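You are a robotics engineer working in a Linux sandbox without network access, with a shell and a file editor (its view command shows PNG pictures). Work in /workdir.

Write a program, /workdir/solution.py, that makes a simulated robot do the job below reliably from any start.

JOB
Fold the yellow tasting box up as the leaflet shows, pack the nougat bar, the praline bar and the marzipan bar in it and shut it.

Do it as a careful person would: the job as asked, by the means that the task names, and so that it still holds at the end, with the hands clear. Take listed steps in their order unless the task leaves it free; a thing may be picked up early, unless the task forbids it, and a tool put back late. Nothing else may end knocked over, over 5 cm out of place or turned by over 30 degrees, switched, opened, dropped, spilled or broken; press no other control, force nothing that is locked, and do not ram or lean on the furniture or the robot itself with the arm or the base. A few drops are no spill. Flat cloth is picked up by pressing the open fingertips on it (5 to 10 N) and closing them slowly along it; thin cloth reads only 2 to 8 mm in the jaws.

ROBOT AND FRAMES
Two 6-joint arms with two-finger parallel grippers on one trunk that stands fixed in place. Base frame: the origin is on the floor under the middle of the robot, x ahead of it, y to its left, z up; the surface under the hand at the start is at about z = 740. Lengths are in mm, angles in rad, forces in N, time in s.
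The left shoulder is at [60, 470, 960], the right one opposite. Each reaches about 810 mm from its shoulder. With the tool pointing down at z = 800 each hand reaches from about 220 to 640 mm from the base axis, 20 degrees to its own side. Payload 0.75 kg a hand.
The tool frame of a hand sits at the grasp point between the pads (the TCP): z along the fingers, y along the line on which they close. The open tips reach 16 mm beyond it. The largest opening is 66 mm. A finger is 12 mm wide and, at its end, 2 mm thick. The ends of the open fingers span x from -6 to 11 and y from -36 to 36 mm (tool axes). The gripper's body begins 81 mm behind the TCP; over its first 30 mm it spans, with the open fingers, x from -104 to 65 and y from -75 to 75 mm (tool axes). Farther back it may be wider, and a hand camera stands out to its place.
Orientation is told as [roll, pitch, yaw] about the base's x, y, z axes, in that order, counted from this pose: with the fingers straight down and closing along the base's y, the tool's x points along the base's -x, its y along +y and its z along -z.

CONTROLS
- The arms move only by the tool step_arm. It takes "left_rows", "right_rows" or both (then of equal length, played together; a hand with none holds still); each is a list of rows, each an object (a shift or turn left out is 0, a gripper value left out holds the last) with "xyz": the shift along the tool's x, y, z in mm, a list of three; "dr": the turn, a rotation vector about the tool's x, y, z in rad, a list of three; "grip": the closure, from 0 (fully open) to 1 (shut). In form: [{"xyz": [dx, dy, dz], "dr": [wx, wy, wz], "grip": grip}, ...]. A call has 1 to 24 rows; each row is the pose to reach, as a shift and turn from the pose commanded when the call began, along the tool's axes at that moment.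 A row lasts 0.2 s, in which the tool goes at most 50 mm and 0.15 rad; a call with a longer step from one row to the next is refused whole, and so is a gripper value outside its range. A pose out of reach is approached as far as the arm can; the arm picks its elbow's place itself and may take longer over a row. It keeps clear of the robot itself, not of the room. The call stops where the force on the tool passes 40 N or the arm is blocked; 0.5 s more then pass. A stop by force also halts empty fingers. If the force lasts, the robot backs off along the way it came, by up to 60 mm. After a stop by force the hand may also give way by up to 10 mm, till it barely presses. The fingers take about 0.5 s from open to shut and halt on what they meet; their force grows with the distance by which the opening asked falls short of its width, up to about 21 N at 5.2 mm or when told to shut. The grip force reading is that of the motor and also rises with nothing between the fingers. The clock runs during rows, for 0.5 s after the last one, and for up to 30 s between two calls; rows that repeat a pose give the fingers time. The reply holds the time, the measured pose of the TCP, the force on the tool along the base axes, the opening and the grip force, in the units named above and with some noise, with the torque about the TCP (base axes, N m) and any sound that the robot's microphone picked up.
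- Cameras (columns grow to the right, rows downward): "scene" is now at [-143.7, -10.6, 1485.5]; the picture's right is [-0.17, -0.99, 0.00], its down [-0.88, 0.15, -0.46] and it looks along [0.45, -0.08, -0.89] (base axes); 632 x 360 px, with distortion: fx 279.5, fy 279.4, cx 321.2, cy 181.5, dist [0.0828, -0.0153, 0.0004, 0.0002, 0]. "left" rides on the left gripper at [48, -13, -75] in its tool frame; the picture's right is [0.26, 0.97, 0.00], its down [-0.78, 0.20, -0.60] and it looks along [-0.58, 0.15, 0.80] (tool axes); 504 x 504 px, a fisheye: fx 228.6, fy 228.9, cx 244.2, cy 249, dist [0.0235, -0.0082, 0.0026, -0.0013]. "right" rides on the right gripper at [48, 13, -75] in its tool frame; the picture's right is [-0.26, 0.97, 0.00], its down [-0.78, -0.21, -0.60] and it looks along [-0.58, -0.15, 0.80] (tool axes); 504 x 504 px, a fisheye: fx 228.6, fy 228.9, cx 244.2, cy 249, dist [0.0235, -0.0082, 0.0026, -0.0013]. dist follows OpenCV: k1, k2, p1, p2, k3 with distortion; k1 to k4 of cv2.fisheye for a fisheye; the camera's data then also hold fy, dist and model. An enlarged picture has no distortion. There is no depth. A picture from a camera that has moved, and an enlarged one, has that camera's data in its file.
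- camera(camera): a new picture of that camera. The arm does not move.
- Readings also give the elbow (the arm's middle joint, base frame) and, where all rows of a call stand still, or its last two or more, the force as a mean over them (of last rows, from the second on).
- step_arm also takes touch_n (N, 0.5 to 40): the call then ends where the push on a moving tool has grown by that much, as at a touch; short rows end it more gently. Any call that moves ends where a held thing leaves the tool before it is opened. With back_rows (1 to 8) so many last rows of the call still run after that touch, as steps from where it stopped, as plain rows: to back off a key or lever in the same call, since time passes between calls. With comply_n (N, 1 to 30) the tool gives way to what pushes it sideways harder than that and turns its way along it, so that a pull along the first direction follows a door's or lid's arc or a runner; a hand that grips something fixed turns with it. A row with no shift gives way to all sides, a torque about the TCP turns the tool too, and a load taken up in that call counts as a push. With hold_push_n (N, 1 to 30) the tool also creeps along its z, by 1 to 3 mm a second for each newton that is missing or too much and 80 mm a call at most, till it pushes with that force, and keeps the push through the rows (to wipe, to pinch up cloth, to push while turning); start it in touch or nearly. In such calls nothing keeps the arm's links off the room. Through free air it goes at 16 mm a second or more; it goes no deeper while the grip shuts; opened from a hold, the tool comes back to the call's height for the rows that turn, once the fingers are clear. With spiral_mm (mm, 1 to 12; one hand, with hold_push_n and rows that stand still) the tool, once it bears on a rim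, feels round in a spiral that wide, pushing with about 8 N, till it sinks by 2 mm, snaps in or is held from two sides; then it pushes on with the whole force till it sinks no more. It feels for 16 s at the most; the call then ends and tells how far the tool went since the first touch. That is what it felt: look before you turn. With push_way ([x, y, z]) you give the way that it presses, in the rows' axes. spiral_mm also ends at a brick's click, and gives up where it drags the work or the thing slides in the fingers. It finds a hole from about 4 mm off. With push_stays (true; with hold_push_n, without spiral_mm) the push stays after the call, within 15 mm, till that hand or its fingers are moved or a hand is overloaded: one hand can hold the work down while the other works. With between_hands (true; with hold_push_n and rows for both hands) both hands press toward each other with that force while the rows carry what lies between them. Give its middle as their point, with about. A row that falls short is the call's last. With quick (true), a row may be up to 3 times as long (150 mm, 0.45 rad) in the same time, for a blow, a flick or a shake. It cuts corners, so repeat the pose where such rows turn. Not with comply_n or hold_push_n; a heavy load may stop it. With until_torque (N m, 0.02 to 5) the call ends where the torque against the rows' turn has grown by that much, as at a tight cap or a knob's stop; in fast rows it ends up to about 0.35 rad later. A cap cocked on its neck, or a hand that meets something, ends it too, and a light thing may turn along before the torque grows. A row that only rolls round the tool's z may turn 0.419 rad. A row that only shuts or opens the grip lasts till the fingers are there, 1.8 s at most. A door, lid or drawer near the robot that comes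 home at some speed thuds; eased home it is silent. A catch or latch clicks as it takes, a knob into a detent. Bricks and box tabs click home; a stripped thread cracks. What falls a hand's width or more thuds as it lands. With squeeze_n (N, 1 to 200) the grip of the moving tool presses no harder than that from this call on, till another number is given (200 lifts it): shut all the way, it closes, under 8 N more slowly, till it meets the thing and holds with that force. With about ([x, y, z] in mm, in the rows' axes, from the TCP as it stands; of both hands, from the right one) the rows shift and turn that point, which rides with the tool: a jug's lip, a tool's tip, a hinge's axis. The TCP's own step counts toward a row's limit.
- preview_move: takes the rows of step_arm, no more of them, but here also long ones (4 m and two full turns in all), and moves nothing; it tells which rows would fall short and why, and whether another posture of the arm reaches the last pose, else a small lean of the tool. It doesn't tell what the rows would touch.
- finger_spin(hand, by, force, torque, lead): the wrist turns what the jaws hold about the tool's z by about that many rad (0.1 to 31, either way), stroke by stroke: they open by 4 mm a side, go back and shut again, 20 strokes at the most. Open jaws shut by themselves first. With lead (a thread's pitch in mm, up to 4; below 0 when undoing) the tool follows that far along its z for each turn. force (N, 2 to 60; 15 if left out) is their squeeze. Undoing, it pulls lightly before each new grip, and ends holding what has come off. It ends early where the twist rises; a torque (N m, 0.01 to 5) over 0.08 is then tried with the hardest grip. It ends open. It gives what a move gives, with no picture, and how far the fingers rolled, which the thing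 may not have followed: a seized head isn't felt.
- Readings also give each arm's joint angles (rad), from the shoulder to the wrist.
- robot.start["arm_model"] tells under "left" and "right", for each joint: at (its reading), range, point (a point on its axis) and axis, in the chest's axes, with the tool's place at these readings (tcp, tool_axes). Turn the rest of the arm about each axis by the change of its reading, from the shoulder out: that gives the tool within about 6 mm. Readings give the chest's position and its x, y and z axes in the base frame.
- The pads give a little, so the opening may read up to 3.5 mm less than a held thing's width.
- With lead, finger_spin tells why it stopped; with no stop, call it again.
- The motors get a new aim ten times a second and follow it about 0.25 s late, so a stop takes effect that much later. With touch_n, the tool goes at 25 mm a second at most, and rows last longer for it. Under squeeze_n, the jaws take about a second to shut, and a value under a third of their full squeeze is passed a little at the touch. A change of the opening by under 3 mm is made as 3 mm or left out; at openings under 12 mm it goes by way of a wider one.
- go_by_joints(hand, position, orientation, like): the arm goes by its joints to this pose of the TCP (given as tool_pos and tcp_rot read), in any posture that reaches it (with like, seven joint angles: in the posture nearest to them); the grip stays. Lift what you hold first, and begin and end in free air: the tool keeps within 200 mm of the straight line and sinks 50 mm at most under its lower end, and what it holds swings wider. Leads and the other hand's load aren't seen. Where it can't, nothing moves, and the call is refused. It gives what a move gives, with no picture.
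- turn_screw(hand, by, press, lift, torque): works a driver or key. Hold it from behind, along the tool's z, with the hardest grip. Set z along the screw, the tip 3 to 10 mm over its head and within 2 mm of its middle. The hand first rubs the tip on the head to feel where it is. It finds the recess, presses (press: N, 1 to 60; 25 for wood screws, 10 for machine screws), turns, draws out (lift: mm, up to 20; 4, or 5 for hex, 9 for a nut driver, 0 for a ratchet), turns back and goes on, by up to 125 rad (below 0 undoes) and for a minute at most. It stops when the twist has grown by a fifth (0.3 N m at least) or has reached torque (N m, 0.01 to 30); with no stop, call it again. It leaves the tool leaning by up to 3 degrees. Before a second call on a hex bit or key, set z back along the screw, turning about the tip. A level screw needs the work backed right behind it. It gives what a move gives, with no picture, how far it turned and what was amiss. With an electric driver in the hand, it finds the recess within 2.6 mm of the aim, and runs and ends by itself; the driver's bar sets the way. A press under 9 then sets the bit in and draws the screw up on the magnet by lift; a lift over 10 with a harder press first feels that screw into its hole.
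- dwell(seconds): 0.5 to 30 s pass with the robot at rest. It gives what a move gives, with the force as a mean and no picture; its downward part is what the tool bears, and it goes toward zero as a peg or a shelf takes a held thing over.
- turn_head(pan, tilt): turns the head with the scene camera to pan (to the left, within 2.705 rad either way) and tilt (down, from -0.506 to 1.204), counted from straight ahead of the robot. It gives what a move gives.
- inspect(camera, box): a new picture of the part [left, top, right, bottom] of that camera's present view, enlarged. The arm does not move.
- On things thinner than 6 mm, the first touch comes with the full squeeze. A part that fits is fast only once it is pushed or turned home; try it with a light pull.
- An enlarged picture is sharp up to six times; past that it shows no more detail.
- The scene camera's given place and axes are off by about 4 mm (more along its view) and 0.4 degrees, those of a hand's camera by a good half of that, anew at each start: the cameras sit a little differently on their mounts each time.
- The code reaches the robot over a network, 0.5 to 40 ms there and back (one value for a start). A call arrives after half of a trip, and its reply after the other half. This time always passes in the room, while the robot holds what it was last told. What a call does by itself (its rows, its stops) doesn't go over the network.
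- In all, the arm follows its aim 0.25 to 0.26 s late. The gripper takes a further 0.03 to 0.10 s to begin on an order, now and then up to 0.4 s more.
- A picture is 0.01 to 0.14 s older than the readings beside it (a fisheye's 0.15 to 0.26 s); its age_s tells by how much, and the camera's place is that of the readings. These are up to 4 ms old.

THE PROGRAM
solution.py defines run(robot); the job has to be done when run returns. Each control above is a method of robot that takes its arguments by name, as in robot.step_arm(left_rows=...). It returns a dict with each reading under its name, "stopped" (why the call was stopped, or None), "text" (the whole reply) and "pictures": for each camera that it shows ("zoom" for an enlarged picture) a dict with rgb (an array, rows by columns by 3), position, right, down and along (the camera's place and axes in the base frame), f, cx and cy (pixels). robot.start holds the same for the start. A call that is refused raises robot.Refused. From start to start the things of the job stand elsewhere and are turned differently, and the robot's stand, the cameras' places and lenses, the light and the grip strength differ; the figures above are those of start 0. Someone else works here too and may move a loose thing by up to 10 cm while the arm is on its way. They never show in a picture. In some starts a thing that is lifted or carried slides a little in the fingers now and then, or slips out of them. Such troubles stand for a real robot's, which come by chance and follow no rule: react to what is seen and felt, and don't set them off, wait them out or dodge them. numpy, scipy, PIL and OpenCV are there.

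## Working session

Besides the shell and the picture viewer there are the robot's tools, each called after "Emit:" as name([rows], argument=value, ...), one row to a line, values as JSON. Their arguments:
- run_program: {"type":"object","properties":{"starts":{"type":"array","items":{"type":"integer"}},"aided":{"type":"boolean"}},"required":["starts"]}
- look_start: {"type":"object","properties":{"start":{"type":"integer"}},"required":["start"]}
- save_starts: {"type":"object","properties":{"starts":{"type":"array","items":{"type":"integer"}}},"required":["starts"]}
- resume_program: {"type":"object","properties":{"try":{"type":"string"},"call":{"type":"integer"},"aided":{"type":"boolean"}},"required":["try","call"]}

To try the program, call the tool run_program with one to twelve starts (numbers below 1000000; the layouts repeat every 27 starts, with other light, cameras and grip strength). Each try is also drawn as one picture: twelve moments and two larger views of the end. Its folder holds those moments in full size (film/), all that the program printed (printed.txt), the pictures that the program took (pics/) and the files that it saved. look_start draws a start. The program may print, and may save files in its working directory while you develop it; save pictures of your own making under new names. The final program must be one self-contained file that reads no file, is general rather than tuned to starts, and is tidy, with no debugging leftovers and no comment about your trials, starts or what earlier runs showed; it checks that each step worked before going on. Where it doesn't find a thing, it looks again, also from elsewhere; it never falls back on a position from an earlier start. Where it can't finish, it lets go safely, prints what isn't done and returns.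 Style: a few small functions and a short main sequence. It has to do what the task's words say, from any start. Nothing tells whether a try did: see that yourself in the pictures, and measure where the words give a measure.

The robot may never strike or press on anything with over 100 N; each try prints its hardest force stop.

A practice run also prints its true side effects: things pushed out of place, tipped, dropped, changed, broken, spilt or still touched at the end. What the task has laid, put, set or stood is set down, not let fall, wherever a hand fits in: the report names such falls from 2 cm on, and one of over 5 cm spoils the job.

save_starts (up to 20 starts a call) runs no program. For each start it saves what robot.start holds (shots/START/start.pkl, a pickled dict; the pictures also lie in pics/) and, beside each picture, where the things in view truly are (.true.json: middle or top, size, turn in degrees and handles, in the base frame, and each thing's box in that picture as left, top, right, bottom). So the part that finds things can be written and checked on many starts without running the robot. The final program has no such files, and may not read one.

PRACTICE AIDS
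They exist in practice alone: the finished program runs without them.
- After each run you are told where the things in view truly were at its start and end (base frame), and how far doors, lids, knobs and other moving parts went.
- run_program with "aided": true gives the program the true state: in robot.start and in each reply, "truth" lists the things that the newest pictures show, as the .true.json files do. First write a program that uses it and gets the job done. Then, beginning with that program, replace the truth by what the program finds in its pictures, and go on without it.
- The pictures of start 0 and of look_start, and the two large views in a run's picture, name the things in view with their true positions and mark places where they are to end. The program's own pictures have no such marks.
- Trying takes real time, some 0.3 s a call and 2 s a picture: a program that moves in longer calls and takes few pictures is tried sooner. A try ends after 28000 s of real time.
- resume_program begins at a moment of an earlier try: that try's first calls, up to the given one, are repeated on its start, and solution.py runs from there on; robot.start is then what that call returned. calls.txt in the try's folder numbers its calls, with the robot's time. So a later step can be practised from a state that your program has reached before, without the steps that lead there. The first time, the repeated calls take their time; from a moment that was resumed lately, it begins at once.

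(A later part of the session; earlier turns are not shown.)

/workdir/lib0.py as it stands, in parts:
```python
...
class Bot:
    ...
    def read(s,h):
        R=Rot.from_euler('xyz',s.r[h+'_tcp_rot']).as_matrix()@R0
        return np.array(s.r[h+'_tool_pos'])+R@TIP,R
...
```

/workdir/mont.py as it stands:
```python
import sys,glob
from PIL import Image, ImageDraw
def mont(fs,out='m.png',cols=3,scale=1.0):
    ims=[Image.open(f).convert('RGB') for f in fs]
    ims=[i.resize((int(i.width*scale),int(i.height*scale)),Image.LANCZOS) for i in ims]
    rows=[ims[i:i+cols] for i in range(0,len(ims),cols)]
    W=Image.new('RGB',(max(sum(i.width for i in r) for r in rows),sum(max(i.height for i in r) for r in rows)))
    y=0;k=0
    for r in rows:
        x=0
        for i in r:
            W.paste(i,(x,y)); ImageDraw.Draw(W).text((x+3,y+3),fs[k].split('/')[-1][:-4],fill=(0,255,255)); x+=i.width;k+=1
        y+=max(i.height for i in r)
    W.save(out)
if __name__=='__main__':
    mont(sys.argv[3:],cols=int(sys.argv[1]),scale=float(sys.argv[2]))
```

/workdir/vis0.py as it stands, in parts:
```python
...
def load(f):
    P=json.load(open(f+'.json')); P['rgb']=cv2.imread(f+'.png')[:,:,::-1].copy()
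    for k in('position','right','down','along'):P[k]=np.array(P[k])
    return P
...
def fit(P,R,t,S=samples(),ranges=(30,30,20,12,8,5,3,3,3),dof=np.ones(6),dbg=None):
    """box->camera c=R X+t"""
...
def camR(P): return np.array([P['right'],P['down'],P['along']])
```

```bash
cd /workdir
cat > src/a_head.py <<'E'
"""Fold the tasting box, pack the three bars and shut it, with two soft-jointed arms."""
import cv2
import numpy as np
from scipy.spatial.transform import Rotation

# Lengths are in mm. Poses are 4 x 4 matrices. A hand's frame has the tool's axes and its
# origin between the fingertips.
X, Y, Z = np.eye(3)
TIP = 16.0


class Trouble(Exception):
    """A step did not work and cannot be put right."""


# ---------------------------------------------------------------- geometry

def unit(v):
    return np.asarray(v, float) / np.linalg.norm(v)


def shift(*v):
    m = np.eye(4)
    m[:3, 3] = np.ravel(v)
    return m


def turn(vector, about=(0, 0, 0)):
    """The turn by a rotation vector about a point."""
    m = np.eye(4)
    m[:3, :3] = cv2.Rodrigues(np.asarray(vector, float))[0]
    m[:3, 3] = about - m[:3, :3] @ about
    return m


def spin(axis, degrees, about=(0, 0, 0)):
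    return turn(unit(axis) * np.radians(degrees), about)


def inv(m):
    return np.linalg.inv(m)


def rotvec(m):
    return Rotation.from_matrix(m[:3, :3]).as_rotvec()


def apply(m, points):
    return np.asarray(points, float) @ m[:3, :3].T + m[:3, 3]


def between(a, b, t):
    m = turn(rotvec(b @ inv(a)) * t) @ a
    m[:3, 3] = a[:3, 3] + t * (b[:3, 3] - a[:3, 3])
    return m


def hand_pose(point, along, across, part=(0, 0, 0)):
    """The hand pose with its fingers along `along`, its y near `across` and `part` at `point`."""
    z = unit(along)
    x = unit(np.cross(across, z))
    m = shift(point)
    m[:3, :3] = np.column_stack([x, np.cross(z, x), z])
    return m @ shift(-np.asarray(part, float))


def lean(tilt, heading):
    """Straight down, leant by `tilt` degrees toward `heading` degrees."""
    t, h = np.radians([tilt, heading])
    return np.array([np.sin(t) * np.cos(h), np.sin(t) * np.sin(h), -np.cos(t)])

E
cat > src/b_arm.py <<'E'

# ---------------------------------------------------------------- arms

LOW = np.array([-3.0, -1.75, 0.30, -2.95, -1.75, -2.95])
HIGH = np.array([3.0, 1.17, 3.05, 2.95, 2.10, 2.95])
# How far the command leads each joint against its friction, going forward and going back.
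LEAD_FORWARD = np.array([3, 10, 11, 4, 4, 5]) * 1e-3
LEAD_BACK = np.array([-3, -32, -9, -4, -6, -5]) * 1e-3


def links(side, q):
    """The frames of the six joints and of the hand; side is 1 on the right, -1 on the left."""
    steps = (shift(60, -470 * side, 960) @ turn(Z * side * q[0]), turn(Y * q[1]),
             shift(60, 0, 300) @ turn(Y * q[2]), shift(0, 0, 300) @ turn(Z * side * q[3]),
             turn(Y * q[4]), turn(Z * side * q[5]), shift(0, 0, 200 + TIP))
    frames = [steps[0]]
    for step in steps[1:]:
        frames.append(frames[-1] @ step)
    return frames


def solve(side, pose, near):
    """The joint angles for a hand pose that lie nearest to `near`."""
    w = apply(pose, [0, 0, -200 - TIP]) - [60, -470 * side, 960]
    upper, crook = np.hypot(60, 300), np.arctan2(60, 300)
    d = min(np.linalg.norm(w), upper + 299.9)
    waist = np.arctan2(w[1], w[0])
    shoulder = (np.arctan2(np.hypot(w[0], w[1]), w[2]) - crook
                - np.arccos((upper ** 2 + d ** 2 - 300 ** 2) / (2 * upper * d)))
    elbow = np.pi + crook - np.arccos((upper ** 2 + 300 ** 2 - d ** 2) / (600 * upper))
    m = inv(turn(Z * waist) @ turn(Y * (shoulder + elbow))) @ pose
    roll, pitch, twist = np.arctan2(m[1, 2], m[0, 2]), np.arccos(np.clip(m[2, 2], -1, 1)), np.arctan2(m[2, 1], -m[2, 0])
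    options = [np.array([side * waist, shoulder, elbow, side * r, p, side * t])
               for r, p, t in ((roll, pitch, twist), (roll + np.pi, -pitch, twist + np.pi))]
    options = [(q + np.pi) % (2 * np.pi) - np.pi for q in options]
    return min(options, key=lambda q: np.abs(q - near).sum() + 100 * (not within(q)))


def within(q):
    return bool(np.all(q > LOW) and np.all(q < HIGH))


class Arm:
    """One arm. Goals are true hand poses; `error` is the joints' true angle less their reading."""

    def __init__(self, rig, name):
        self.rig, self.name, self.side = rig, name, 1 if name == "right" else -1
        self.command = self.read_pose()
        self.goal = solve(self.side, self.command, np.delete(rig.reply[name + "_joint angles"], 2))
        self.lead = np.zeros(6)
        self.error = np.zeros(6)

    def read_pose(self):
        reply = self.rig.reply
        m = shift(reply[self.name + "_tool_pos"])
        m[:3, :3] = Rotation.from_euler("xyz", reply[self.name + "_tcp_rot"]).as_matrix() * [-1, 1, -1]
        return m @ shift(0, 0, TIP)

    def read_joints(self):
        return solve(self.side, self.read_pose(), np.delete(self.rig.reply[self.name + "_joint angles"], 2))

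    def pose(self):
        """Where the hand is."""
        return links(self.side, self.read_joints() + self.error)[-1]

    def aim(self):
        """Where the hand was last sent."""
        return links(self.side, self.goal + self.error)[-1]

    def gap(self):
        return self.rig.reply[self.name + "_finger_gap"]

    def line(self, poses, speed=60):
        """The joint path along straight lines through the poses, at so many mm a second."""
        path, a, q = [], self.aim(), self.goal + self.error
        for b in poses:
            length = max(np.linalg.norm(b[:3, 3] - a[:3, 3]), 150 * np.linalg.norm(rotvec(b @ inv(a))))
            count = int(np.ceil(length / (0.2 * speed) + 1e-6))
            for i in range(1, count + 1):
                q = solve(self.side, between(a, b, i / count), q)
                path.append(q - self.error)
            a = b
        return path

    def swing(self, pose):
        """The joint path that turns every joint evenly to the pose."""
        end = solve(self.side, pose, self.goal * [1, 1, 1, 0.3, 0.3, 0.3] + [0, 0, 0, 0, 0.5, 0]) - self.error
        for count in range(1, 200):
            path = list(np.linspace(self.goal, end, count + 1))
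            hands = [links(self.side, q)[-1] for q in path]
            if all(np.linalg.norm(b[:3, 3] - a[:3, 3]) < 38 and np.linalg.norm(rotvec(b @ inv(a))) < 0.115
                   for a, b in zip(hands, hands[1:])):
                return path[1:]

    def commands(self, path):
        """The poses to command for a joint path, each joint led by its friction."""
        poses = []
        for q in path:
            if not within(q):
                raise Trouble(f"the {self.name} hand cannot reach there")
            step = q - self.goal
            share = np.clip(np.abs(step) / 0.002, 0, 1)
            self.lead += share * (np.where(step > 0, LEAD_FORWARD, LEAD_BACK) - self.lead)
            self.goal = q
            poses.append(links(self.side, q + self.lead)[-1])
        return poses

    def move(self, *poses, speed=60, **options):
        return self.rig.play({self: self.line(poses, speed)}, **options)

    def nudge(self, *v, **options):
        return self.move(shift(*v) @ self.aim(), **options)

    def travel(self, pose, **options):
        return self.rig.play({self: self.swing(pose)}, **options)

    def jaws(self, gap, **options):
        return self.rig.play({self: [self.goal] * 3}, gap=gap, **options)

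    def settle(self, tolerance=0.8, tries=3):
        """Trims the command until the hand has come to its goal."""
        for _ in range(tries):
            if np.linalg.norm(self.pose()[:3, 3] - self.aim()[:3, 3]) < tolerance:
                break
            miss = self.goal - self.read_joints()
            rest = np.where(miss > 0, LEAD_FORWARD, LEAD_BACK)
            onward = np.where(miss > 0, np.maximum(self.lead + miss, 0.8 * rest), np.minimum(self.lead + miss, 0.8 * rest))
            self.lead = np.where(np.abs(miss) > 0.0012, onward, self.lead)
            self.rig.play({self: [self.goal]})


class Rig:
    """The robot with its latest readings."""

    def __init__(self, robot):
        self.robot, self.reply = robot, robot.start
        self.left, self.right = Arm(self, "left"), Arm(self, "right")

    def call(self, control, **arguments):
        reply = getattr(self.robot, control)(**arguments)
        if "left_tool_pos" in reply:
            self.reply = reply
        return reply

    def play(self, paths, gap=None, rest=0, **options):
        """Runs joint paths, one for each arm given, side by side."""
        count = max(len(path) for path in paths.values()) + rest
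        poses = {arm: arm.commands(path + path[-1:] * (count - len(path))) for arm, path in paths.items()}
        for first in range(0, count, 24):
            rows = {}
            for arm in poses:
                steps = [shift(0, 0, TIP) @ inv(arm.command) @ m @ shift(0, 0, -TIP) for m in poses[arm][first:first + 24]]
                rows[arm.name + "_rows"] = [dict(xyz=m[:3, 3].tolist(), dr=rotvec(m).tolist()) for m in steps]
                if gap is not None:
                    rows[arm.name + "_rows"][0]["grip"] = float(np.clip(1 - gap / 66, 0, 1))
                arm.command = poses[arm][first:first + 24][-1]
            reply = self.call("step_arm", **rows, **options)
            if reply["stopped"] or "out of reach" in reply["text"]:
                raise Trouble("a move fell short: " + reply["text"])
        return reply

E
cat > dev.py <<'E'

# ---------------------------------------------------------------- DEV ONLY
import pickle, copy, time, traceback
np.set_printoptions(precision=1,suppress=True,linewidth=200)
_L=open('log.txt','w'); _S={}; _N=[0]; _T0=time.time()
def log(*a): _L.write(f'#{_N[0]} '+' '.join(str(x) for x in a)+'\n'); _L.flush()
_call=Rig.call
def _c(self,control,**k):
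    r=_call(self,control,**k); _N[0]+=1
    if 'truth' in r and r.get('pictures'): self.truth=r['truth']
    for l in r['text'].split('\n'):
        if any(w in l for w in('sound','heard','short','click','clear')): log('TXT',l)
    return r
Rig.call=_c
def mark(rig,tag=''):
    st={k:v for k,v in rig.__dict__.items() if k not in('robot','left','right','reply','truth')}
    _S[_N[0]]=copy.deepcopy((st,[{k:v for k,v in a.__dict__.items() if k!='rig'} for a in(rig.left,rig.right)],{k:v for k,v in rig.reply.items() if k not in('pictures','truth')}))
    pickle.dump(_S,open('state.pkl','wb')); log('MARK',tag,'t',rig.reply['time_s'],'real',int(time.time()-_T0))
def resume(robot,run,n):
    import glob
    st,arms,reply=pickle.load(open(glob.glob(f'/workdir/runs/{run}*/state.pkl')[0],'rb'))[n]
    rig=Rig.__new__(Rig); rig.__dict__.update(st); rig.robot=robot; rig.reply=reply; _N[0]=n
    for nm,d in zip(('left','right'),arms):
        a=Arm.__new__(Arm); a.__dict__.update(d); a.rig=rig; setattr(rig,nm,a)
    return rig
def truth(rig,tag=''):
    T=getattr(rig,'truth',None) or rig.robot.start.get('truth')
    if T is None: return
    if isinstance(T,dict): T=T['things']
    o=[];A={}
    for t in T:
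        n=t['name'].replace('yellow tasting box','').strip()
        if n=='': o.append(f"BOX {t['centre']} {t['yaw']} tilt {t['tilt']}"); A['box']=t
        elif 'now' in t:
            A[n]=t['now']
            if abs(t['now'])>.5: o.append(f"{n}={t['now']}")
    log('TRUTH',tag,'; '.join(o)); return A
def show(arm,B,tag='',part=(0,0,0)):
    log(tag,arm.name,'at',apply(inv(B)@arm.pose(),part),'aim',apply(inv(B)@arm.aim(),part),'gap',arm.gap())
def zoom(rig,p,w=70):
    if not hasattr(rig,'P'): rig.P={k:v for k,v in rig.call('camera',camera='scene')['pictures']['scene'].items() if k!='rgb'}
    P=rig.P; d=np.array(p)-P['position']; z=d@P['along']
    u,v=P['cx']+P['f']*(d@P['right'])/z, P['cy']+P['f']*(d@P['down'])/z
    return rig.call('inspect',camera='scene',box=[u-w,v-w*.57,u+w,v+w*.57])['pictures']['zoom']
def run(robot):
    try: experiment(robot)
    except Exception: log(traceback.format_exc()[-1500:])
E
cat > tmpvis.py <<'E'
def look0(arm,B,big=True):
    P=arm.rig.call('camera',camera=arm.name)['pictures'][arm.name]
    C=shift(P['position']); C[:3,:3]=camR(P).T
    mount=inv(arm.read_pose())@C
    M=inv(arm.pose()@mount)@B
    R,t,n,rms=fit(P,M[:3,:3],M[:3,3],ranges=(30,30,20,12,8,5,3,3,3) if big else (8,5,3,3,3))
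    M=shift(t); M[:3,:3]=R
    H=B@inv(M)@inv(mount); d=H[:3,3]-arm.pose()[:3,3]; w=np.degrees(rotvec(H@inv(arm.pose())))
    q=arm.read_joints(); e=solve(arm.side,H,q)-q
    log('look',arm.name,n,round(rms,2),'moved',d,w,'err',np.round(np.degrees(e),2).tolist())
    arm.error=e
    return H
E
cat > mk.sh <<'E'
#!/bin/sh
cd /workdir; cat src/*.py dev.py $EXTRA e.py > solution.py; python3 -m py_compile solution.py
E
chmod +x mk.sh
cat > e.py <<'E'
def experiment(robot):
    rig=Rig(robot); L,R=rig.left,rig.right
    rig.call('turn_head',pan=0.0,tilt=0.9)
    B=shift(389,-120,740)@spin(Z,-88)
    L.travel(hand_pose([300,350,950],-Z,Y))
    # finger shape
    c=np.array([-140,0,1485.]); p=np.array([300,-120,1020.]); v=unit(p-c); al=unit(np.cross(np.cross(v,[0,1,-.2]),v))
    R.travel(hand_pose(p,al,np.cross(v,al)),gap=0,rest=2); zoom(rig,p-al*70,60); log(R.pose())
    R.jaws(66); zoom(rig,p-al*70,60)
    R.travel(hand_pose(p,al,v),gap=0,rest=2); zoom(rig,p-al*70,60); log(R.pose())
    # backlash
    H=B@hand_pose([60,-20,50],lean(25,180),X)
    R.travel(H,gap=66,rest=2); look0(R,B); look0(R,B)
    for d in ([15,0,0],[-15,0,0],[0,15,0],[0,-15,0],[0,0,15],[0,0,-15],[-15,0,0],[15,0,0],[0,-15,0],[0,15,0]):
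        R.nudge(d,rest=1); show(R,B,str(d)); R.settle(); show(R,B,'settled'); look0(R,B,False)
    for g in (44,22,0): R.jaws(g); rig.call('camera',camera='right')
    mark(rig)
E
EXTRA="vis0.py tmpvis.py" ./mk.sh
```

```text
(no output)
```

Emit:
run_program(starts=[9], aided=true)

```text
start 9: the program ran to its end; ended at 59 s after 63 calls; force stops 0; side effects: none; picture: runs/008_start9/film.png
truly, at the start (base frame, mm): yellow tasting box middle [389.0, -120.0, 741.0], turned -88.0 degrees; nougat bar middle [434.0, -333.0, 750.0], turned 38.0 degrees; yellow tasting box inside top [391.0, -120.0, 743.0], turned -88.0 degrees; praline bar middle [618.0, -309.0, 750.0], turned 114.0 degrees; marzipan bar middle [544.0, 343.0, 750.0], turned -80.0 degrees; yellow tasting box left front ear middle [305.0, -23.0, 741.0], turned to 0.0 degrees (shut 90.0, open 0.0); yellow tasting box right side middle [393.0, -220.0, 741.0], turned to 0.0 degrees (shut 90.0, open 0.0); yellow tasting box left side middle [386.0, -20.0, 741.0], turned to 0.0 degrees (shut 90.0, open 0.0); yellow tasting box right back ear middle [472.0, -217.0, 741.0], turned to 0.0 degrees (shut 90.0, open 0.0); yellow tasting box right front ear middle [312.0, -222.0, 741.0], turned to 0.0 degrees (shut 90.0, open 0.0); yellow tasting box wall top middle [287.0, -123.0, 741.0], turned to -0.0 degrees (shut 90.0, open 0.0); yellow tasting box front wall middle [309.0, -123.0, 741.0], turned to -0.0 degrees (shut 90.0, open 0.0); yellow tasting box inner wall middle [266.0, -124.0, 741.0], turned to -0.0 degrees (shut 90.0, open 0.0); yellow tasting box right lid wing middle [550.0, -205.0, 741.0], turned to 0.0 degrees (shut 90.0, open 0.0); yellow tasting box left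 back ear middle [465.0, -17.0, 741.0], turned to 0.0 degrees (shut 90.0, open 0.0); yellow tasting box back wall middle [470.0, -117.0, 741.0], turned to -0.0 degrees (shut 90.0, open 0.0)
truly, at the end (base frame, mm): yellow tasting box middle [389.0, -120.0, 741.0], turned -88.0 degrees; nougat bar middle [434.0, -333.0, 750.0], turned 38.0 degrees; yellow tasting box inside top [391.0, -120.0, 743.0], turned -88.0 degrees; praline bar middle [618.0, -309.0, 750.0], turned 114.0 degrees; marzipan bar middle [544.0, 343.0, 750.0], turned -80.0 degrees; yellow tasting box right side middle [393.0, -220.0, 741.0], turned to 0.0 degrees (shut 90.0, open 0.0); yellow tasting box right front ear middle [312.0, -222.0, 741.0], turned to 0.0 degrees (shut 90.0, open 0.0); yellow tasting box front wall middle [309.0, -123.0, 741.0], turned to -0.0 degrees (shut 90.0, open 0.0); yellow tasting box right back ear middle [472.0, -217.0, 741.0], turned to 0.0 degrees (shut 90.0, open 0.0); yellow tasting box wall top middle [287.0, -123.0, 741.0], turned to -0.0 degrees (shut 90.0, open 0.0); yellow tasting box back wall middle [470.0, -117.0, 741.0], turned to -0.0 degrees (shut 90.0, open 0.0); yellow tasting box inner wall middle [266.0, -124.0, 741.0], turned to -0.0 degrees (shut 90.0, open 0.0); yellow tasting box left side middle [386.0, -20.0, 741.0], turned to 0.0 degrees (shut 90.0, open 0.0); yellow tasting box left front ear middle [305.0, -23.0, 741.0], turned to 0.0 degrees (shut 90.0, open 0.0); yellow tasting box right lid wing middle [550.0, -205.0, 741.0], turned to 0.0 degrees (shut 90.0, open 0.0); yellow tasting box lid middle [545.0, -114.0, 741.0], turned to -0.0 degrees (shut 90.0, open 0.0)
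truly, parts that move: yellow tasting box left front ear turns from 90 (shut) to 0 (open) degrees: 0 at the start, 0 to 0 on the way, 0 at the end; yellow tasting box right side turns from 90 (shut) to 0 (open) degrees: 0 at the start, 0 to 0 on the way, 0 at the end; yellow tasting box left side turns from 90 (shut) to 0 (open) degrees: 0 at the start, 0 to 0 on the way, 0 at the end; yellow tasting box right back ear turns from 90 (shut) to 0 (open) degrees: 0 at the start, 0 to 0 on the way, 0 at the end; yellow tasting box right front ear turns from 90 (shut) to 0 (open) degrees: 0 at the start, 0 to 0 on the way, 0 at the end; yellow tasting box wall top turns from 90 (shut) to 0 (open) degrees: -0 at the start, -0 to -0 on the way, -0 at the end; yellow tasting box front wall turns from 90 (shut) to 0 (open) degrees: -0 at the start, -0 to -0 on the way, -0 at the end; yellow tasting box inner wall turns from 90 (shut) to 0 (open) degrees: -0 at the start, -0 to -0 on the way, -0 at the end
```

```bash
cd /workdir; R=$(ls -d runs/* | tail -1); cut -c1-150 $R/log.txt;  python3 mont.py 3 1 $(ls $R/pics/*zoom.png)
```

```text
#5 [[  -0.7    0.7    0.   299.5]
 [   0.2    0.1    1.  -122.1]
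 [   0.7    0.7   -0.2 1021.2]
 [   0.     0.     0.     1. ]]
#9 [[   0.7    0.7    0.   298.6]
 [   0.1   -0.2    1.  -121.8]
 [   0.7   -0.7   -0.2 1023.1]
 [   0.     0.     0.     1. ]]
#13 look right 217 0.32 moved [ 3.2 -3.7 -2.3] [ 0.2  0.  -0.5] err [-0.78, 0.35, 0.11, 0.83, 0.23, -1.08]
#14 look right 217 0.3 moved [-0. -0.  0.] [-0.  0.  0.] err [-0.78, 0.35, 0.08, 0.75, 0.19, -1.04]
#15 [15, 0, 0] right at [64.1 -0.8 47.8] aim [64.3 -1.9 47.8] gap 65.9
#17 settled right at [64.8 -2.  47.3] aim [64.3 -1.9 47.8] gap 65.9
#18 look right 223 0.29 moved [0.3 0.3 0. ] [-0.1 -0.   0. ] err [-0.73, 0.4, -0.05, 0.58, 0.16, -0.85]
#19 [-15, 0, 0] right at [ 63.2 -14.8  48.3] aim [ 63.5 -16.5  47.8] gap 65.9
#22 settled right at [ 65.1 -16.2  47.2] aim [ 63.5 -16.5  47.8] gap 65.9
#23 look right 214 0.29 moved [-2.3 -0.8 -0.9] [-0.1  0.2  0.1] err [-0.67, 0.32, 0.33, 0.64, 0.21, -0.97]
#24 [0, 15, 0] right at [ 50.6 -16.4  47.1] aim [ 49.2 -18.3  46.9] gap 65.9
#25 settled right at [ 48.6 -18.4  47. ] aim [ 49.2 -18.3  46.9] gap 65.9
#26 look right 216 0.24 moved [ 3.4 -0.1  1.3] [ 0.  -0.1 -0.1] err [-0.95, 0.44, -0.26, 0.27, -0.17, -0.67]
#27 [0, -15, 0] right at [ 63.9 -13.9  51.7] aim [ 64.5 -15.5  48.2] gap 65.9
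#30 settled right at [ 65.3 -13.8  49.2] aim [ 64.5 -15.5  48.2] gap 65.9
#31 look right 210 0.29 moved [-2.3 -0.1 -2.6] [-0.   0.2 -0.1] err [-0.79, 0.62, 0.13, 0.73, 0.19, -0.98]
#32 [0, 0, 15] right at [ 64.9 -14.7  63.8] aim [ 64.5 -17.8  60.6] gap 65.9
#34 settled right at [ 64.2 -18.4  60.3] aim [ 64.5 -17.8  60.6] gap 65.9
#35 look right 231 0.29 moved [1.  0.7 3.1] [ 0.1 -0.4  0.1] err [-0.72, 0.2, 0.03, 0.36, 0.12, -0.65]
#36 [0, 0, -15] right at [ 66.3 -14.5  49. ] aim [ 63.9 -16.8  48.7] gap 65.9
#39 settled right at [ 63.1 -18.1  48.3] aim [ 63.9 -16.8  48.7] gap 65.9
#40 look right 215 0.29 moved [ 0.2 -0.3 -0.9] [ 0.1  0.2 -0.2] err [-0.84, 0.36, 0.03, 0.66, 0.12, -0.86]
#41 [-15, 0, 0] right at [ 62.8 -31.   49.7] aim [ 63.7 -31.6  47.8] gap 65.9
#44 settled right at [ 63.2 -30.3  49. ] aim [ 63.7 -31.6  47.8] gap 65.9
#45 look right 217 0.25 moved [ 0.1  0.  -0.6] [-0.1 -0.   0.1] err [-0.81, 0.48, -0.03, 0.56, 0.15, -0.86]
#46 [15, 0, 0] right at [ 64.  -16.7  46.9] aim [ 64.2 -16.6  47.2] gap 65.9
#46 settled right at [ 64.  -16.7  46.9] aim [ 64.2 -16.6  47.2] gap 65.9
#47 look right 216 0.29 moved [-0.3  0.2  0.8] [ 0.1 -0.1  0.1] err [-0.8, 0.34, 0.06, 0.7, 0.15, -1.05]
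#48 [0, -15, 0] right at [ 78.5 -15.9  48.9] aim [ 79.  -17.3  47.9] gap 65.9
#51 settled right at [ 78.6 -16.6  48.3] aim [ 79.  -17.3  47.9] gap 65.9
#52 look right 218 0.34 moved [ 0.2  0.7 -0.5] [ 0.2 -0.4  0.1] err [-0.75, 0.37, 0.27, 1.39, 0.63, -1.94]
#53 [0, 15, 0] right at [ 62.3 -16.7  48.3] aim [ 63.3 -16.5  47.4] gap 65.9
#56 settled right at [ 62.8 -17.   46.9] aim [ 63.3 -16.5  47.4] gap 65.9
#57 look right 217 0.31 moved [ 0.5 -0.5  0.1] [-0.1  0.5 -0.3] err [-0.93, 0.51, -0.07, 1.05, 0.07, -1.25]
#63 MARK  t 59.0 real 55
```

View /workdir/m.png

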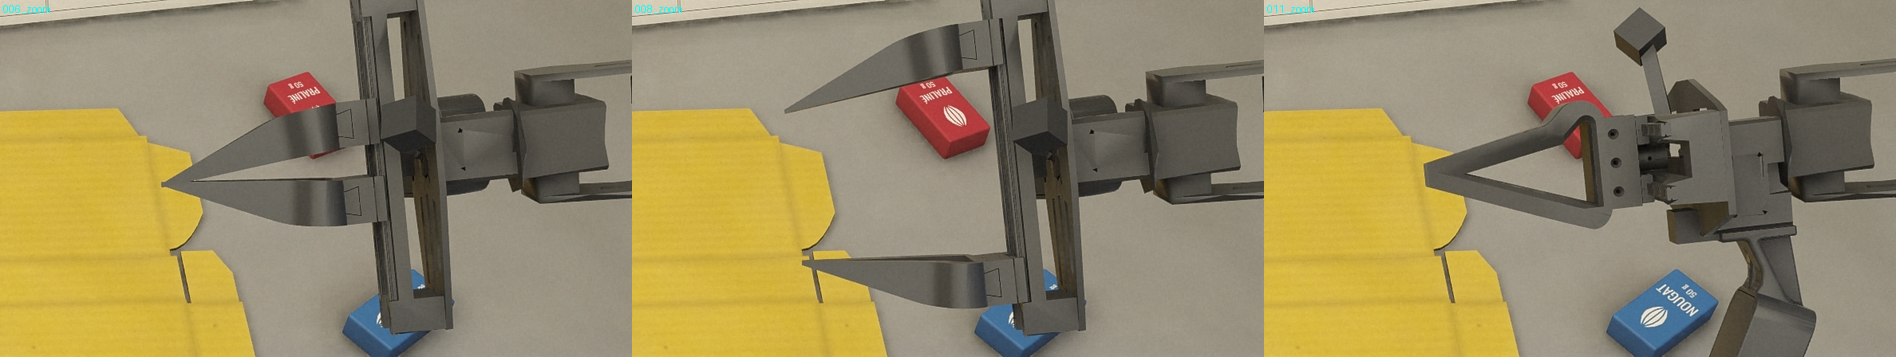

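```bash
cd /workdir
cat >> tmpvis.py <<'E'
def down(arm,B,part=(0,0,0),press=2,step=2):
    for i in range(25):
        arm.nudge(0,0,-step)
        lag=apply(arm.pose(),part)[2]-apply(arm.aim(),part)[2]
        z=apply(arm.pose(),part)[2]
        if i>0 and z0-z<.3*step and lag>press: break
        z0=z
    show(arm,B,'down',part)
def tb(rig):
    A=truth(rig); t=A['box']; return shift(t['centre'][0],t['centre'][1],740)@spin(Z,t['yaw'])
E
cat > e.py <<'E'
def experiment(robot):
    rig=resume(robot,'008',63); L,R=rig.left,rig.right
    B=shift(389,-120,740)@spin(Z,-88)
    R.move(B@hand_pose([0,0,25],lean(25,180),Y),gap=66,rest=1); look0(R,B)
    R.move(B@hand_pose([0,0,10],lean(25,180),Y)); down(R,B,press=5)
    R.move(shift(10,110,0)@R.aim(),speed=50); show(R,B)
    R.nudge(0,0,60); zoom(rig,[420,0,740]); B=tb(rig)
    R.move(B@hand_pose([130,0,60],lean(50,180),-X,[0,34,0]),speed=120)
    L.travel(B@hand_pose([-30,0,80],lean(40,0),Y),gap=0)
    L.move(B@hand_pose([-30,0,25],lean(40,0),Y),rest=1); look0(L,B)
    L.move(B@hand_pose([-30,0,10],lean(40,0),Y)); down(L,B,press=8)
    F=[0,34,0]
    H=lambda x,z:B@hand_pose([x,0,z],lean(50,180),-X,F)
    R.move(H(130,20),rest=1); look0(R,B); log(np.degrees(R.goal))
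    R.move(H(126,6)); down(R,B,F,step=1.5)
    mark(rig,'down')
    z=apply(inv(B)@R.aim(),F)[2]
    for x in (121,118,115,113):
        R.move(H(x,z)); show(R,B,'',F)
    rig.call('camera',camera='right'); truth(rig)
    for a in (5,10,20,30):
        c,s=np.cos(np.radians(a)),np.sin(np.radians(a))
        R.move(H(81.5+31*c,31*s),speed=20); show(R,B,a,F); rig.call('camera',camera='right'); truth(rig)
    mark(rig)
    zoom(rig,B[:3,3],55)
E
EXTRA="vis0.py tmpvis.py" ./mk.sh
```

```text
(no output)
```

Emit:
resume_program(try="008_start9", call=63, aided=true)

```text
start 9: the program ran to its end; ended at 74 s after 14 calls; force stops 0; side effects: none; picture: runs/009_start9/film.png
truly, at the start (base frame, mm): yellow tasting box middle [389.0, -120.0, 741.0], turned -88.0 degrees; nougat bar middle [434.0, -333.0, 750.0], turned 38.0 degrees; yellow tasting box inside top [391.0, -120.0, 743.0], turned -88.0 degrees; praline bar middle [618.0, -309.0, 750.0], turned 114.0 degrees; marzipan bar middle [544.0, 343.0, 750.0], turned -80.0 degrees; yellow tasting box left front ear middle [305.0, -23.0, 741.0], turned to 0.0 degrees (shut 90.0, open 0.0); yellow tasting box right side middle [393.0, -220.0, 741.0], turned to 0.0 degrees (shut 90.0, open 0.0); yellow tasting box left side middle [386.0, -20.0, 741.0], turned to 0.0 degrees (shut 90.0, open 0.0); yellow tasting box right back ear middle [472.0, -217.0, 741.0], turned to 0.0 degrees (shut 90.0, open 0.0); yellow tasting box right front ear middle [312.0, -222.0, 741.0], turned to 0.0 degrees (shut 90.0, open 0.0); yellow tasting box wall top middle [287.0, -123.0, 741.0], turned to -0.0 degrees (shut 90.0, open 0.0); yellow tasting box front wall middle [309.0, -123.0, 741.0],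 turned to -0.0 degrees (shut 90.0, open 0.0); yellow tasting box inner wall middle [266.0, -124.0, 741.0], turned to -0.0 degrees (shut 90.0, open 0.0); yellow tasting box right lid wing middle [550.0, -205.0, 741.0], turned to 0.0 degrees (shut 90.0, open 0.0); yellow tasting box left back ear middle [465.0, -17.0, 741.0], turned to 0.0 degrees (shut 90.0, open 0.0); yellow tasting box back wall middle [470.0, -117.0, 741.0], turned to -0.0 degrees (shut 90.0, open 0.0)
truly, at the end (base frame, mm): yellow tasting box middle [402.0, -16.0, 742.0], turned -97.0 degrees; nougat bar middle [434.0, -333.0, 750.0], turned 38.0 degrees; yellow tasting box inside top [403.0, -16.0, 743.0], turned -97.0 degrees; praline bar middle [618.0, -309.0, 750.0], turned 114.0 degrees; marzipan bar middle [544.0, 343.0, 750.0], turned -80.0 degrees; yellow tasting box front wall middle [322.0, -6.0, 742.0], turned to 0.0 degrees (shut 90.0, open 0.0); yellow tasting box back wall middle [481.0, -26.0, 742.0], turned to -0.0 degrees (shut 90.0, open 0.0); yellow tasting box right side middle [390.0, -115.0, 742.0], turned to 0.0 degrees (shut 90.0, open 0.0); yellow tasting box wall top middle [300.0, -4.0, 742.0], turned to -0.0 degrees (shut 90.0, open 0.0); yellow tasting box left side middle [414.0, 84.0, 742.0], turned to 0.0 degrees (shut 90.0, open 0.0); yellow tasting box inner wall middle [279.0, -1.0, 742.0], turned to -0.0 degrees (shut 90.0, open 0.0); yellow tasting box right front ear middle [309.0, -105.0, 742.0], turned to 0.0 degrees (shut 90.0, open 0.0); yellow tasting box left front ear middle [333.0, 93.0, 742.0], turned to 0.0 degrees (shut 90.0, open 0.0); yellow tasting box right back ear middle [468.0, -125.0, 742.0], turned to 0.0 degrees (shut 90.0, open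 0.0); yellow tasting box left back ear middle [492.0, 74.0, 742.0], turned to 0.0 degrees (shut 90.0, open 0.0); yellow tasting box lid middle [556.0, -35.0, 742.0], turned to 0.0 degrees (shut 90.0, open 0.0)
truly, parts that move: yellow tasting box left front ear turns from 90 (shut) to 0 (open) degrees: 0 at the start, 0 to 0 on the way, 0 at the end; yellow tasting box right side turns from 90 (shut) to 0 (open) degrees: 0 at the start, 0 to 0 on the way, 0 at the end; yellow tasting box left side turns from 90 (shut) to 0 (open) degrees: 0 at the start, 0 to 0 on the way, 0 at the end; yellow tasting box right back ear turns from 90 (shut) to 0 (open) degrees: 0 at the start, 0 to 0 on the way, 0 at the end; yellow tasting box right front ear turns from 90 (shut) to 0 (open) degrees: 0 at the start, 0 to 0 on the way, 0 at the end; yellow tasting box wall top turns from 90 (shut) to 0 (open) degrees: -0 at the start, -0 to -0 on the way, -0 at the end; yellow tasting box front wall turns from 90 (shut) to 0 (open) degrees: -0 at the start, -0 to -0 on the way, 0 at the end; yellow tasting box inner wall turns from 90 (shut) to 0 (open) degrees: -0 at the start, -0 to -0 on the way, -0 at the end
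```

```bash
cd /workdir; R=$(ls -d runs/* | tail -1); cut -c1-150 $R/log.txt;  python3 mont.py 3 .8 $(ls $R/pics/*.png | tail -6)
```

```text
#65 look right 234 0.26 moved [1.7 4.5 3.2] [ 0.1 -0.1 -0.2] err [-0.56, 0.54, -0.96, 0.33, -0.27, 0.13]
#73 down right at [0.2 4.1 2.6] aim [ 0. -0. -4.] gap 66.0
#74  right at [-108.3   19.3    2.1] aim [-109.6   13.8   -4. ] gap 65.8
#76 TRUTH  BOX [402.0, -16.0, 742.0] -97.0 tilt 0
#76 Traceback (most recent call last):
  File "solution.py", line 278, in run
    try: experiment(robot)
         ~~~~~~~~~~^^^^^^^
  File "solution.py", line 366, in experiment
    R.move(B@hand_pose([130,0,60],lean(50,180),-X,[0,34,0]),speed=120)
    ~~~~~~^^^^^^^^^^^^^^^^^^^^^^^^^^^^^^^^^^^^^^^^^^^^^^^^^^^^^^^^^^^^
  File "solution.py", line 180, in move
    return self.rig.play({self: self.line(poses, speed)}, **options)
           ~~~~~~~~~~~~~^^^^^^^^^^^^^^^^^^^^^^^^^^^^^^^^^^^^^^^^^^^^
  File "solution.py", line 228, in play
    reply = self.call("step_arm", **rows, **options)
  File "solution.py", line 241, in _c
    r=_call(self,control,**k); _N[0]+=1
  File "solution.py", line 211, in call
    reply = getattr(self.robot, control)(**arguments)
           ~~~~~~~~~~~~^^
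Refused: row 7 steps farther than a row can; nothing moved
```

```bash
cd /workdir; python3 - <<'E'
s=open('src/b_arm.py').read()
s=s.replace("""            length = max(np.linalg.norm(b[:3, 3] - a[:3, 3]), 150 * np.linalg.norm(rotvec(b @ inv(a))))
            count = int(np.ceil(length / (0.2 * speed) + 1e-6))
""","""            length, angle = np.linalg.norm(b[:3, 3] - a[:3, 3]), np.linalg.norm(rotvec(b @ inv(a)))
            count = int(max(length / (0.2 * speed), angle / min(0.11, speed / 600))) + 1
""")
open('src/b_arm.py','w').write(s)
s=open('dev.py').read()
s=s.replace("    return r\nRig.call=_c","    _keep(self)\n    return r\nRig.call=_c")
s=s.replace("def mark(rig,tag=''):\n","def _keep(rig):\n")
s=s.replace("    pickle.dump(_S,open('state.pkl','wb')); log(","def mark(rig,tag=''):\n    _keep(rig); log(")
s=s.replace("log(traceback.format_exc()[-1500:])","log(traceback.format_exc()[-700:])\n    pickle.dump(_S,open('state.pkl','wb'))")
open('dev.py','w').write(s)
s=open('e.py').read()
s=s.replace("R.move(B@hand_pose([130,0,60],lean(50,180),-X,[0,34,0]),speed=120)","R.travel(B@hand_pose([130,0,70],lean(50,180),-X,[0,34,0])); rig.box=B")
open('e.py','w').write(s)
E
EXTRA="vis0.py tmpvis.py" ./mk.sh
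```

```text
(no output)
```

Emit:
resume_program(try="008_start9", call=63, aided=true)

```text
start 9: the program ran to its end; ended at 96 s after 25 calls; force stops 1, the hardest at 46 N; side effects: tasting is still touched; picture: runs/010_start9/film.png
truly, at the start (base frame, mm): yellow tasting box middle [389.0, -120.0, 741.0], turned -88.0 degrees; nougat bar middle [434.0, -333.0, 750.0], turned 38.0 degrees; yellow tasting box inside top [391.0, -120.0, 743.0], turned -88.0 degrees; praline bar middle [618.0, -309.0, 750.0], turned 114.0 degrees; marzipan bar middle [544.0, 343.0, 750.0], turned -80.0 degrees; yellow tasting box left front ear middle [305.0, -23.0, 741.0], turned to 0.0 degrees (shut 90.0, open 0.0); yellow tasting box right side middle [393.0, -220.0, 741.0], turned to 0.0 degrees (shut 90.0, open 0.0); yellow tasting box left side middle [386.0, -20.0, 741.0], turned to 0.0 degrees (shut 90.0, open 0.0); yellow tasting box right back ear middle [472.0, -217.0, 741.0], turned to 0.0 degrees (shut 90.0, open 0.0); yellow tasting box right front ear middle [312.0, -222.0, 741.0], turned to 0.0 degrees (shut 90.0, open 0.0); yellow tasting box wall top middle [287.0, -123.0, 741.0], turned to -0.0 degrees (shut 90.0, open 0.0); yellow tasting box front wall middle [309.0, -123.0, 741.0], turned to -0.0 degrees (shut 90.0, open 0.0); yellow tasting box inner wall middle [266.0, -124.0, 741.0], turned to -0.0 degrees (shut 90.0, open 0.0); yellow tasting box right lid wing middle [550.0, -205.0, 741.0], turned to 0.0 degrees (shut 90.0, open 0.0); yellow tasting box left back ear middle [465.0, -17.0, 741.0], turned to 0.0 degrees (shut 90.0, open 0.0); yellow tasting box back wall middle [470.0, -117.0, 741.0], turned to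 -0.0 degrees (shut 90.0, open 0.0)
truly, at the end (base frame, mm): yellow tasting box middle [403.0, -18.0, 741.0], turned -97.0 degrees; nougat bar middle [434.0, -333.0, 750.0], turned 38.0 degrees; yellow tasting box inside top [405.0, -18.0, 743.0], turned -97.0 degrees; praline bar middle [618.0, -309.0, 750.0], turned 114.0 degrees; marzipan bar middle [544.0, 343.0, 750.0], turned -80.0 degrees; yellow tasting box left side middle [415.0, 81.0, 742.0], turned to 0.0 degrees (shut 90.0, open 0.0); yellow tasting box right side middle [390.0, -118.0, 742.0], turned to 0.0 degrees (shut 90.0, open 0.0); yellow tasting box front wall middle [323.0, -8.0, 742.0], turned to 0.0 degrees (shut 90.0, open 0.0); yellow tasting box back wall middle [483.0, -28.0, 741.0], turned to 0.0 degrees (shut 90.0, open 0.0); yellow tasting box left front ear middle [335.0, 91.0, 742.0], turned to 0.0 degrees (shut 90.0, open 0.0); yellow tasting box left back ear middle [494.0, 71.0, 742.0], turned to 0.0 degrees (shut 90.0, open 0.0); yellow tasting box right front ear middle [310.0, -107.0, 742.0], turned to 0.0 degrees (shut 90.0, open 0.0); yellow tasting box right back ear middle [469.0, -127.0, 742.0], turned to 0.0 degrees (shut 90.0, open 0.0); yellow tasting box wall top middle [302.0, -6.0, 742.0], turned to -0.0 degrees (shut 90.0, open 0.0); yellow tasting box inner wall middle [280.0, -3.0, 742.0], turned to -0.0 degrees (shut 90.0, open 0.0); yellow tasting box lid middle [557.0, -38.0, 742.0], turned to -0.0 degrees (shut 90.0, open 0.0)
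truly, parts that move: yellow tasting box left front ear turns from 90 (shut) to 0 (open) degrees: 0 at the start, 0 to 0 on the way, 0 at the end; yellow tasting box right side turns from 90 (shut) to 0 (open) degrees: 0 at the start, 0 to 0 on the way, 0 at the end; yellow tasting box left side turns from 90 (shut) to 0 (open) degrees: 0 at the start, 0 to 0 on the way, 0 at the end; yellow tasting box right back ear turns from 90 (shut) to 0 (open) degrees: 0 at the start, 0 to 0 on the way, 0 at the end; yellow tasting box right front ear turns from 90 (shut) to 0 (open) degrees: 0 at the start, 0 to 0 on the way, 0 at the end; yellow tasting box wall top turns from 90 (shut) to 0 (open) degrees: -0 at the start, -0 to -0 on the way, -0 at the end; yellow tasting box front wall turns from 90 (shut) to 0 (open) degrees: -0 at the start, -0 to -0 on the way, 0 at the end; yellow tasting box inner wall turns from 90 (shut) to 0 (open) degrees: -0 at the start, -0 to -0 on the way, -0 at the end
```

```bash
cd /workdir; R=$(ls -d runs/* | tail -1); cut -c1-150 $R/log.txt;  python3 mont.py 3 .8 $(ls $R/pics/*.png | tail -6)
```

```text
#65 look right 234 0.25 moved [2.4 5.  3.7] [ 0.  -0.3  0. ] err [-0.52, 0.56, -1.17, 0.05, -0.34, 0.14]
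#72 down right at [0.4 3.7 3.2] aim [ 0. -0. -2.] gap 66.0
#73  right at [-108.    18.9    2.4] aim [-109.6   13.8   -2. ] gap 65.8
#75 TRUTH  BOX [402.0, -17.0, 741.0] -97.0 tilt 0
#80 look left 203 0.33 moved [ 6.5 -1.5  0.5] [-0.8 -2.   0.2] err [-0.1, 0.08, 0.12, 1.63, -1.65, -2.63]
#87 down left at [-24.8   0.4   7.8] aim [-30.  -0.  -2.] gap 0.0
#88 ght_tool_pos: [378.7, -177.7, 775.2]
right_tcp_rot: [0.908, 0.005, -0.12]
right_ft_force: [-5.7, -5.9, 12.0]
right_moment: [-0.54, 0.24, -0.17]
right_finger_gap: 64.6
right_finger_force: 0.1
right_joint angles: [0.424, 0.59, 0.0, 2.162, 1.777, 0.763, -1.073]
right_elbow: [257.0, -381.1, 1175.9]
right joints allow a turn about the tool's z of: [4.014, -1.92]
chest position: [-0.5, 0.0, 960.1]
chest axes: [[1.0, 0.0001, 0.0005], [-0.0001, 1.0, 0.0], [-0.0005, 0.0, 1.0]]
head pan, tilt: [0.0, 0.902]
stops so far: 1, the hardest at 46 N
stopped in row 6 (right hand): the force on the tool passed its limit at 46 N (the readings are from after the stop); the commanded pose is now the me
```

```bash
cd /workdir; python3 - <<'E'
s=open('src/b_arm.py').read()
s=s.replace("""        self.command = self.read_pose()
        self.goal = solve(self.side, self.command, np.delete(rig.reply[name + "_joint angles"], 2))
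        self.lead = np.zeros(6)
        self.error = np.zeros(6)
""","""        self.error = np.zeros(6)
        self.take_readings()

    def take_readings(self):
        \"\"\"At the start and after a stop the robot's command is the pose that it reads.\"\"\"
        self.command, self.goal, self.lead = self.read_pose(), self.read_joints(), np.zeros(6)
""")
s=s.replace("""                raise Trouble("a move fell short: " + reply["text"])""","""                for arm in poses:
                    arm.take_readings()
                raise Trouble(f"a move fell short: {reply['stopped'] or 'out of reach'}")""")
open('src/b_arm.py','w').write(s)
E
cat > e.py <<'E'
def experiment(robot):
    rig=resume(robot,'010',87); L,R=rig.left,rig.right; B=rig.box
    F=[0,-34,0]
    H=lambda x,z:B@hand_pose([x,0,z],lean(50,180),-X,F)
    R.move(H(130,20),rest=1); look0(R,B); log(np.degrees(R.goal))
    R.move(H(126,6)); down(R,B,F,step=1.5)
    mark(rig,'down')
    z=apply(inv(B)@R.aim(),F)[2]
    for x in (121,118,115,113):
        R.move(H(x,z)); show(R,B,'',F)
    rig.call('camera',camera='right'); truth(rig)
    for a in (5,10,20,30):
        c,s=np.cos(np.radians(a)),np.sin(np.radians(a))
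        R.move(H(81.5+31*c,31*s),speed=20); show(R,B,a,F); rig.call('camera',camera='right'); truth(rig)
    mark(rig)
    zoom(rig,B[:3,3],55)
E
EXTRA="vis0.py tmpvis.py" ./mk.sh
```

```text
(no output)
```

Emit:
resume_program(try="010_start9", call=87, aided=true)

```text
start 9: the program ran to its end; ended at 105 s after 20 calls; force stops 0; side effects: tasting is still touched; picture: runs/011_start9/film.png
truly, at the start (base frame, mm): yellow tasting box middle [389.0, -120.0, 741.0], turned -88.0 degrees; nougat bar middle [434.0, -333.0, 750.0], turned 38.0 degrees; yellow tasting box inside top [391.0, -120.0, 743.0], turned -88.0 degrees; praline bar middle [618.0, -309.0, 750.0], turned 114.0 degrees; marzipan bar middle [544.0, 343.0, 750.0], turned -80.0 degrees; yellow tasting box left front ear middle [305.0, -23.0, 741.0], turned to 0.0 degrees (shut 90.0, open 0.0); yellow tasting box right side middle [393.0, -220.0, 741.0], turned to 0.0 degrees (shut 90.0, open 0.0); yellow tasting box left side middle [386.0, -20.0, 741.0], turned to 0.0 degrees (shut 90.0, open 0.0); yellow tasting box right back ear middle [472.0, -217.0, 741.0], turned to 0.0 degrees (shut 90.0, open 0.0); yellow tasting box right front ear middle [312.0, -222.0, 741.0], turned to 0.0 degrees (shut 90.0, open 0.0); yellow tasting box wall top middle [287.0, -123.0, 741.0], turned to -0.0 degrees (shut 90.0, open 0.0); yellow tasting box front wall middle [309.0, -123.0, 741.0], turned to -0.0 degrees (shut 90.0, open 0.0); yellow tasting box inner wall middle [266.0, -124.0, 741.0], turned to -0.0 degrees (shut 90.0, open 0.0); yellow tasting box right lid wing middle [550.0, -205.0, 741.0], turned to 0.0 degrees (shut 90.0, open 0.0); yellow tasting box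 left back ear middle [465.0, -17.0, 741.0], turned to 0.0 degrees (shut 90.0, open 0.0); yellow tasting box back wall middle [470.0, -117.0, 741.0], turned to -0.0 degrees (shut 90.0, open 0.0)
truly, at the end (base frame, mm): yellow tasting box middle [403.0, -18.0, 741.0], turned -97.0 degrees; nougat bar middle [434.0, -333.0, 750.0], turned 38.0 degrees; yellow tasting box inside top [405.0, -18.0, 743.0], turned -97.0 degrees; praline bar middle [618.0, -309.0, 750.0], turned 114.0 degrees; marzipan bar middle [544.0, 343.0, 750.0], turned -80.0 degrees; yellow tasting box right side middle [391.0, -117.0, 741.0], turned to -0.0 degrees (shut 90.0, open 0.0); yellow tasting box left side middle [416.0, 82.0, 742.0], turned to 0.0 degrees (shut 90.0, open 0.0); yellow tasting box front wall middle [324.0, -8.0, 742.0], turned to 0.0 degrees (shut 90.0, open 0.0); yellow tasting box right back ear middle [470.0, -127.0, 742.0], turned to 0.0 degrees (shut 90.0, open 0.0); yellow tasting box back wall middle [483.0, -28.0, 741.0], turned to -0.0 degrees (shut 90.0, open 0.0); yellow tasting box right front ear middle [311.0, -107.0, 742.0], turned to 0.0 degrees (shut 90.0, open 0.0); yellow tasting box left front ear middle [336.0, 91.0, 742.0], turned to 0.0 degrees (shut 90.0, open 0.0); yellow tasting box left back ear middle [495.0, 71.0, 742.0], turned to 0.0 degrees (shut 90.0, open 0.0); yellow tasting box wall top middle [302.0, -5.0, 742.0], turned to -0.0 degrees (shut 90.0, open 0.0); yellow tasting box inner wall middle [281.0, -2.0, 742.0], turned to -0.0 degrees (shut 90.0, open 0.0); yellow tasting box right lid wing middle [549.0, -127.0, 742.0], turned to 0.0 degrees (shut 90.0, open 0.0)
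truly, parts that move: yellow tasting box left front ear turns from 90 (shut) to 0 (open) degrees: 0 at the start, 0 to 0 on the way, 0 at the end; yellow tasting box right side turns from 90 (shut) to 0 (open) degrees: 0 at the start, 0 to 0 on the way, -0 at the end; yellow tasting box left side turns from 90 (shut) to 0 (open) degrees: 0 at the start, 0 to 0 on the way, 0 at the end; yellow tasting box right back ear turns from 90 (shut) to 0 (open) degrees: 0 at the start, 0 to 0 on the way, 0 at the end; yellow tasting box right front ear turns from 90 (shut) to 0 (open) degrees: 0 at the start, 0 to 0 on the way, 0 at the end; yellow tasting box wall top turns from 90 (shut) to 0 (open) degrees: -0 at the start, -0 to -0 on the way, -0 at the end; yellow tasting box front wall turns from 90 (shut) to 0 (open) degrees: -0 at the start, -0 to -0 on the way, 0 at the end; yellow tasting box inner wall turns from 90 (shut) to 0 (open) degrees: -0 at the start, -0 to -0 on the way, -0 at the end
```

```bash
cd /workdir; R=$(ls -d runs/* | tail -1); cut -c1-150 $R/log.txt;  python3 mont.py 3 .8 $(ls $R/pics/*.png | tail -6)
```

```text
#89 look right 361 0.26 moved [-8.5  5.6  5.5] [0.4 0.6 0.7] err [0.52, -0.44, -0.57, -0.29, -0.08, 1.34]
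#89 [ 31.   30.9 119.6  97.6  38.2 -49.7]
#93 down right at [126.8   4.5   4.5] aim [126.    0.    1.5] gap 65.6
#93 MARK down t 99.0 real 45
#94  right at [123.3   5.1   4.4] aim [121.   -0.    1.5] gap 65.6
#95  right at [119.8   4.7   4.4] aim [118.   -0.    1.5] gap 65.6
#96  right at [116.7   4.8   4.6] aim [115.   -0.    1.5] gap 65.5
#97  right at [114.3   5.6   4.7] aim [113.    0.    1.5] gap 65.5
#98 TRUTH  BOX [403.0, -18.0, 741.0] -97.0 tilt 0
#99 5 right at [114.2   3.8   4.8] aim [112.4   0.    2.7] gap 65.8
#100 TRUTH  BOX [403.0, -18.0, 741.0] -97.0 tilt 0
#101 10 right at [113.9   4.2   5.7] aim [112.    0.    5.4] gap 66.0
#102 TRUTH  BOX [403.0, -18.0, 741.0] -97.0 tilt 0
#103 20 right at [110.5   1.3  12.1] aim [110.6  -0.   10.6] gap 65.8
#104 TRUTH  BOX [403.0, -18.0, 741.0] -97.0 tilt 0
#105 30 right at [107.6   1.7  17.6] aim [108.3  -0.   15.5] gap 65.8
#106 TRUTH  BOX [403.0, -18.0, 741.0] -97.0 tilt 0
#106 MARK  t 105.2 real 60
```

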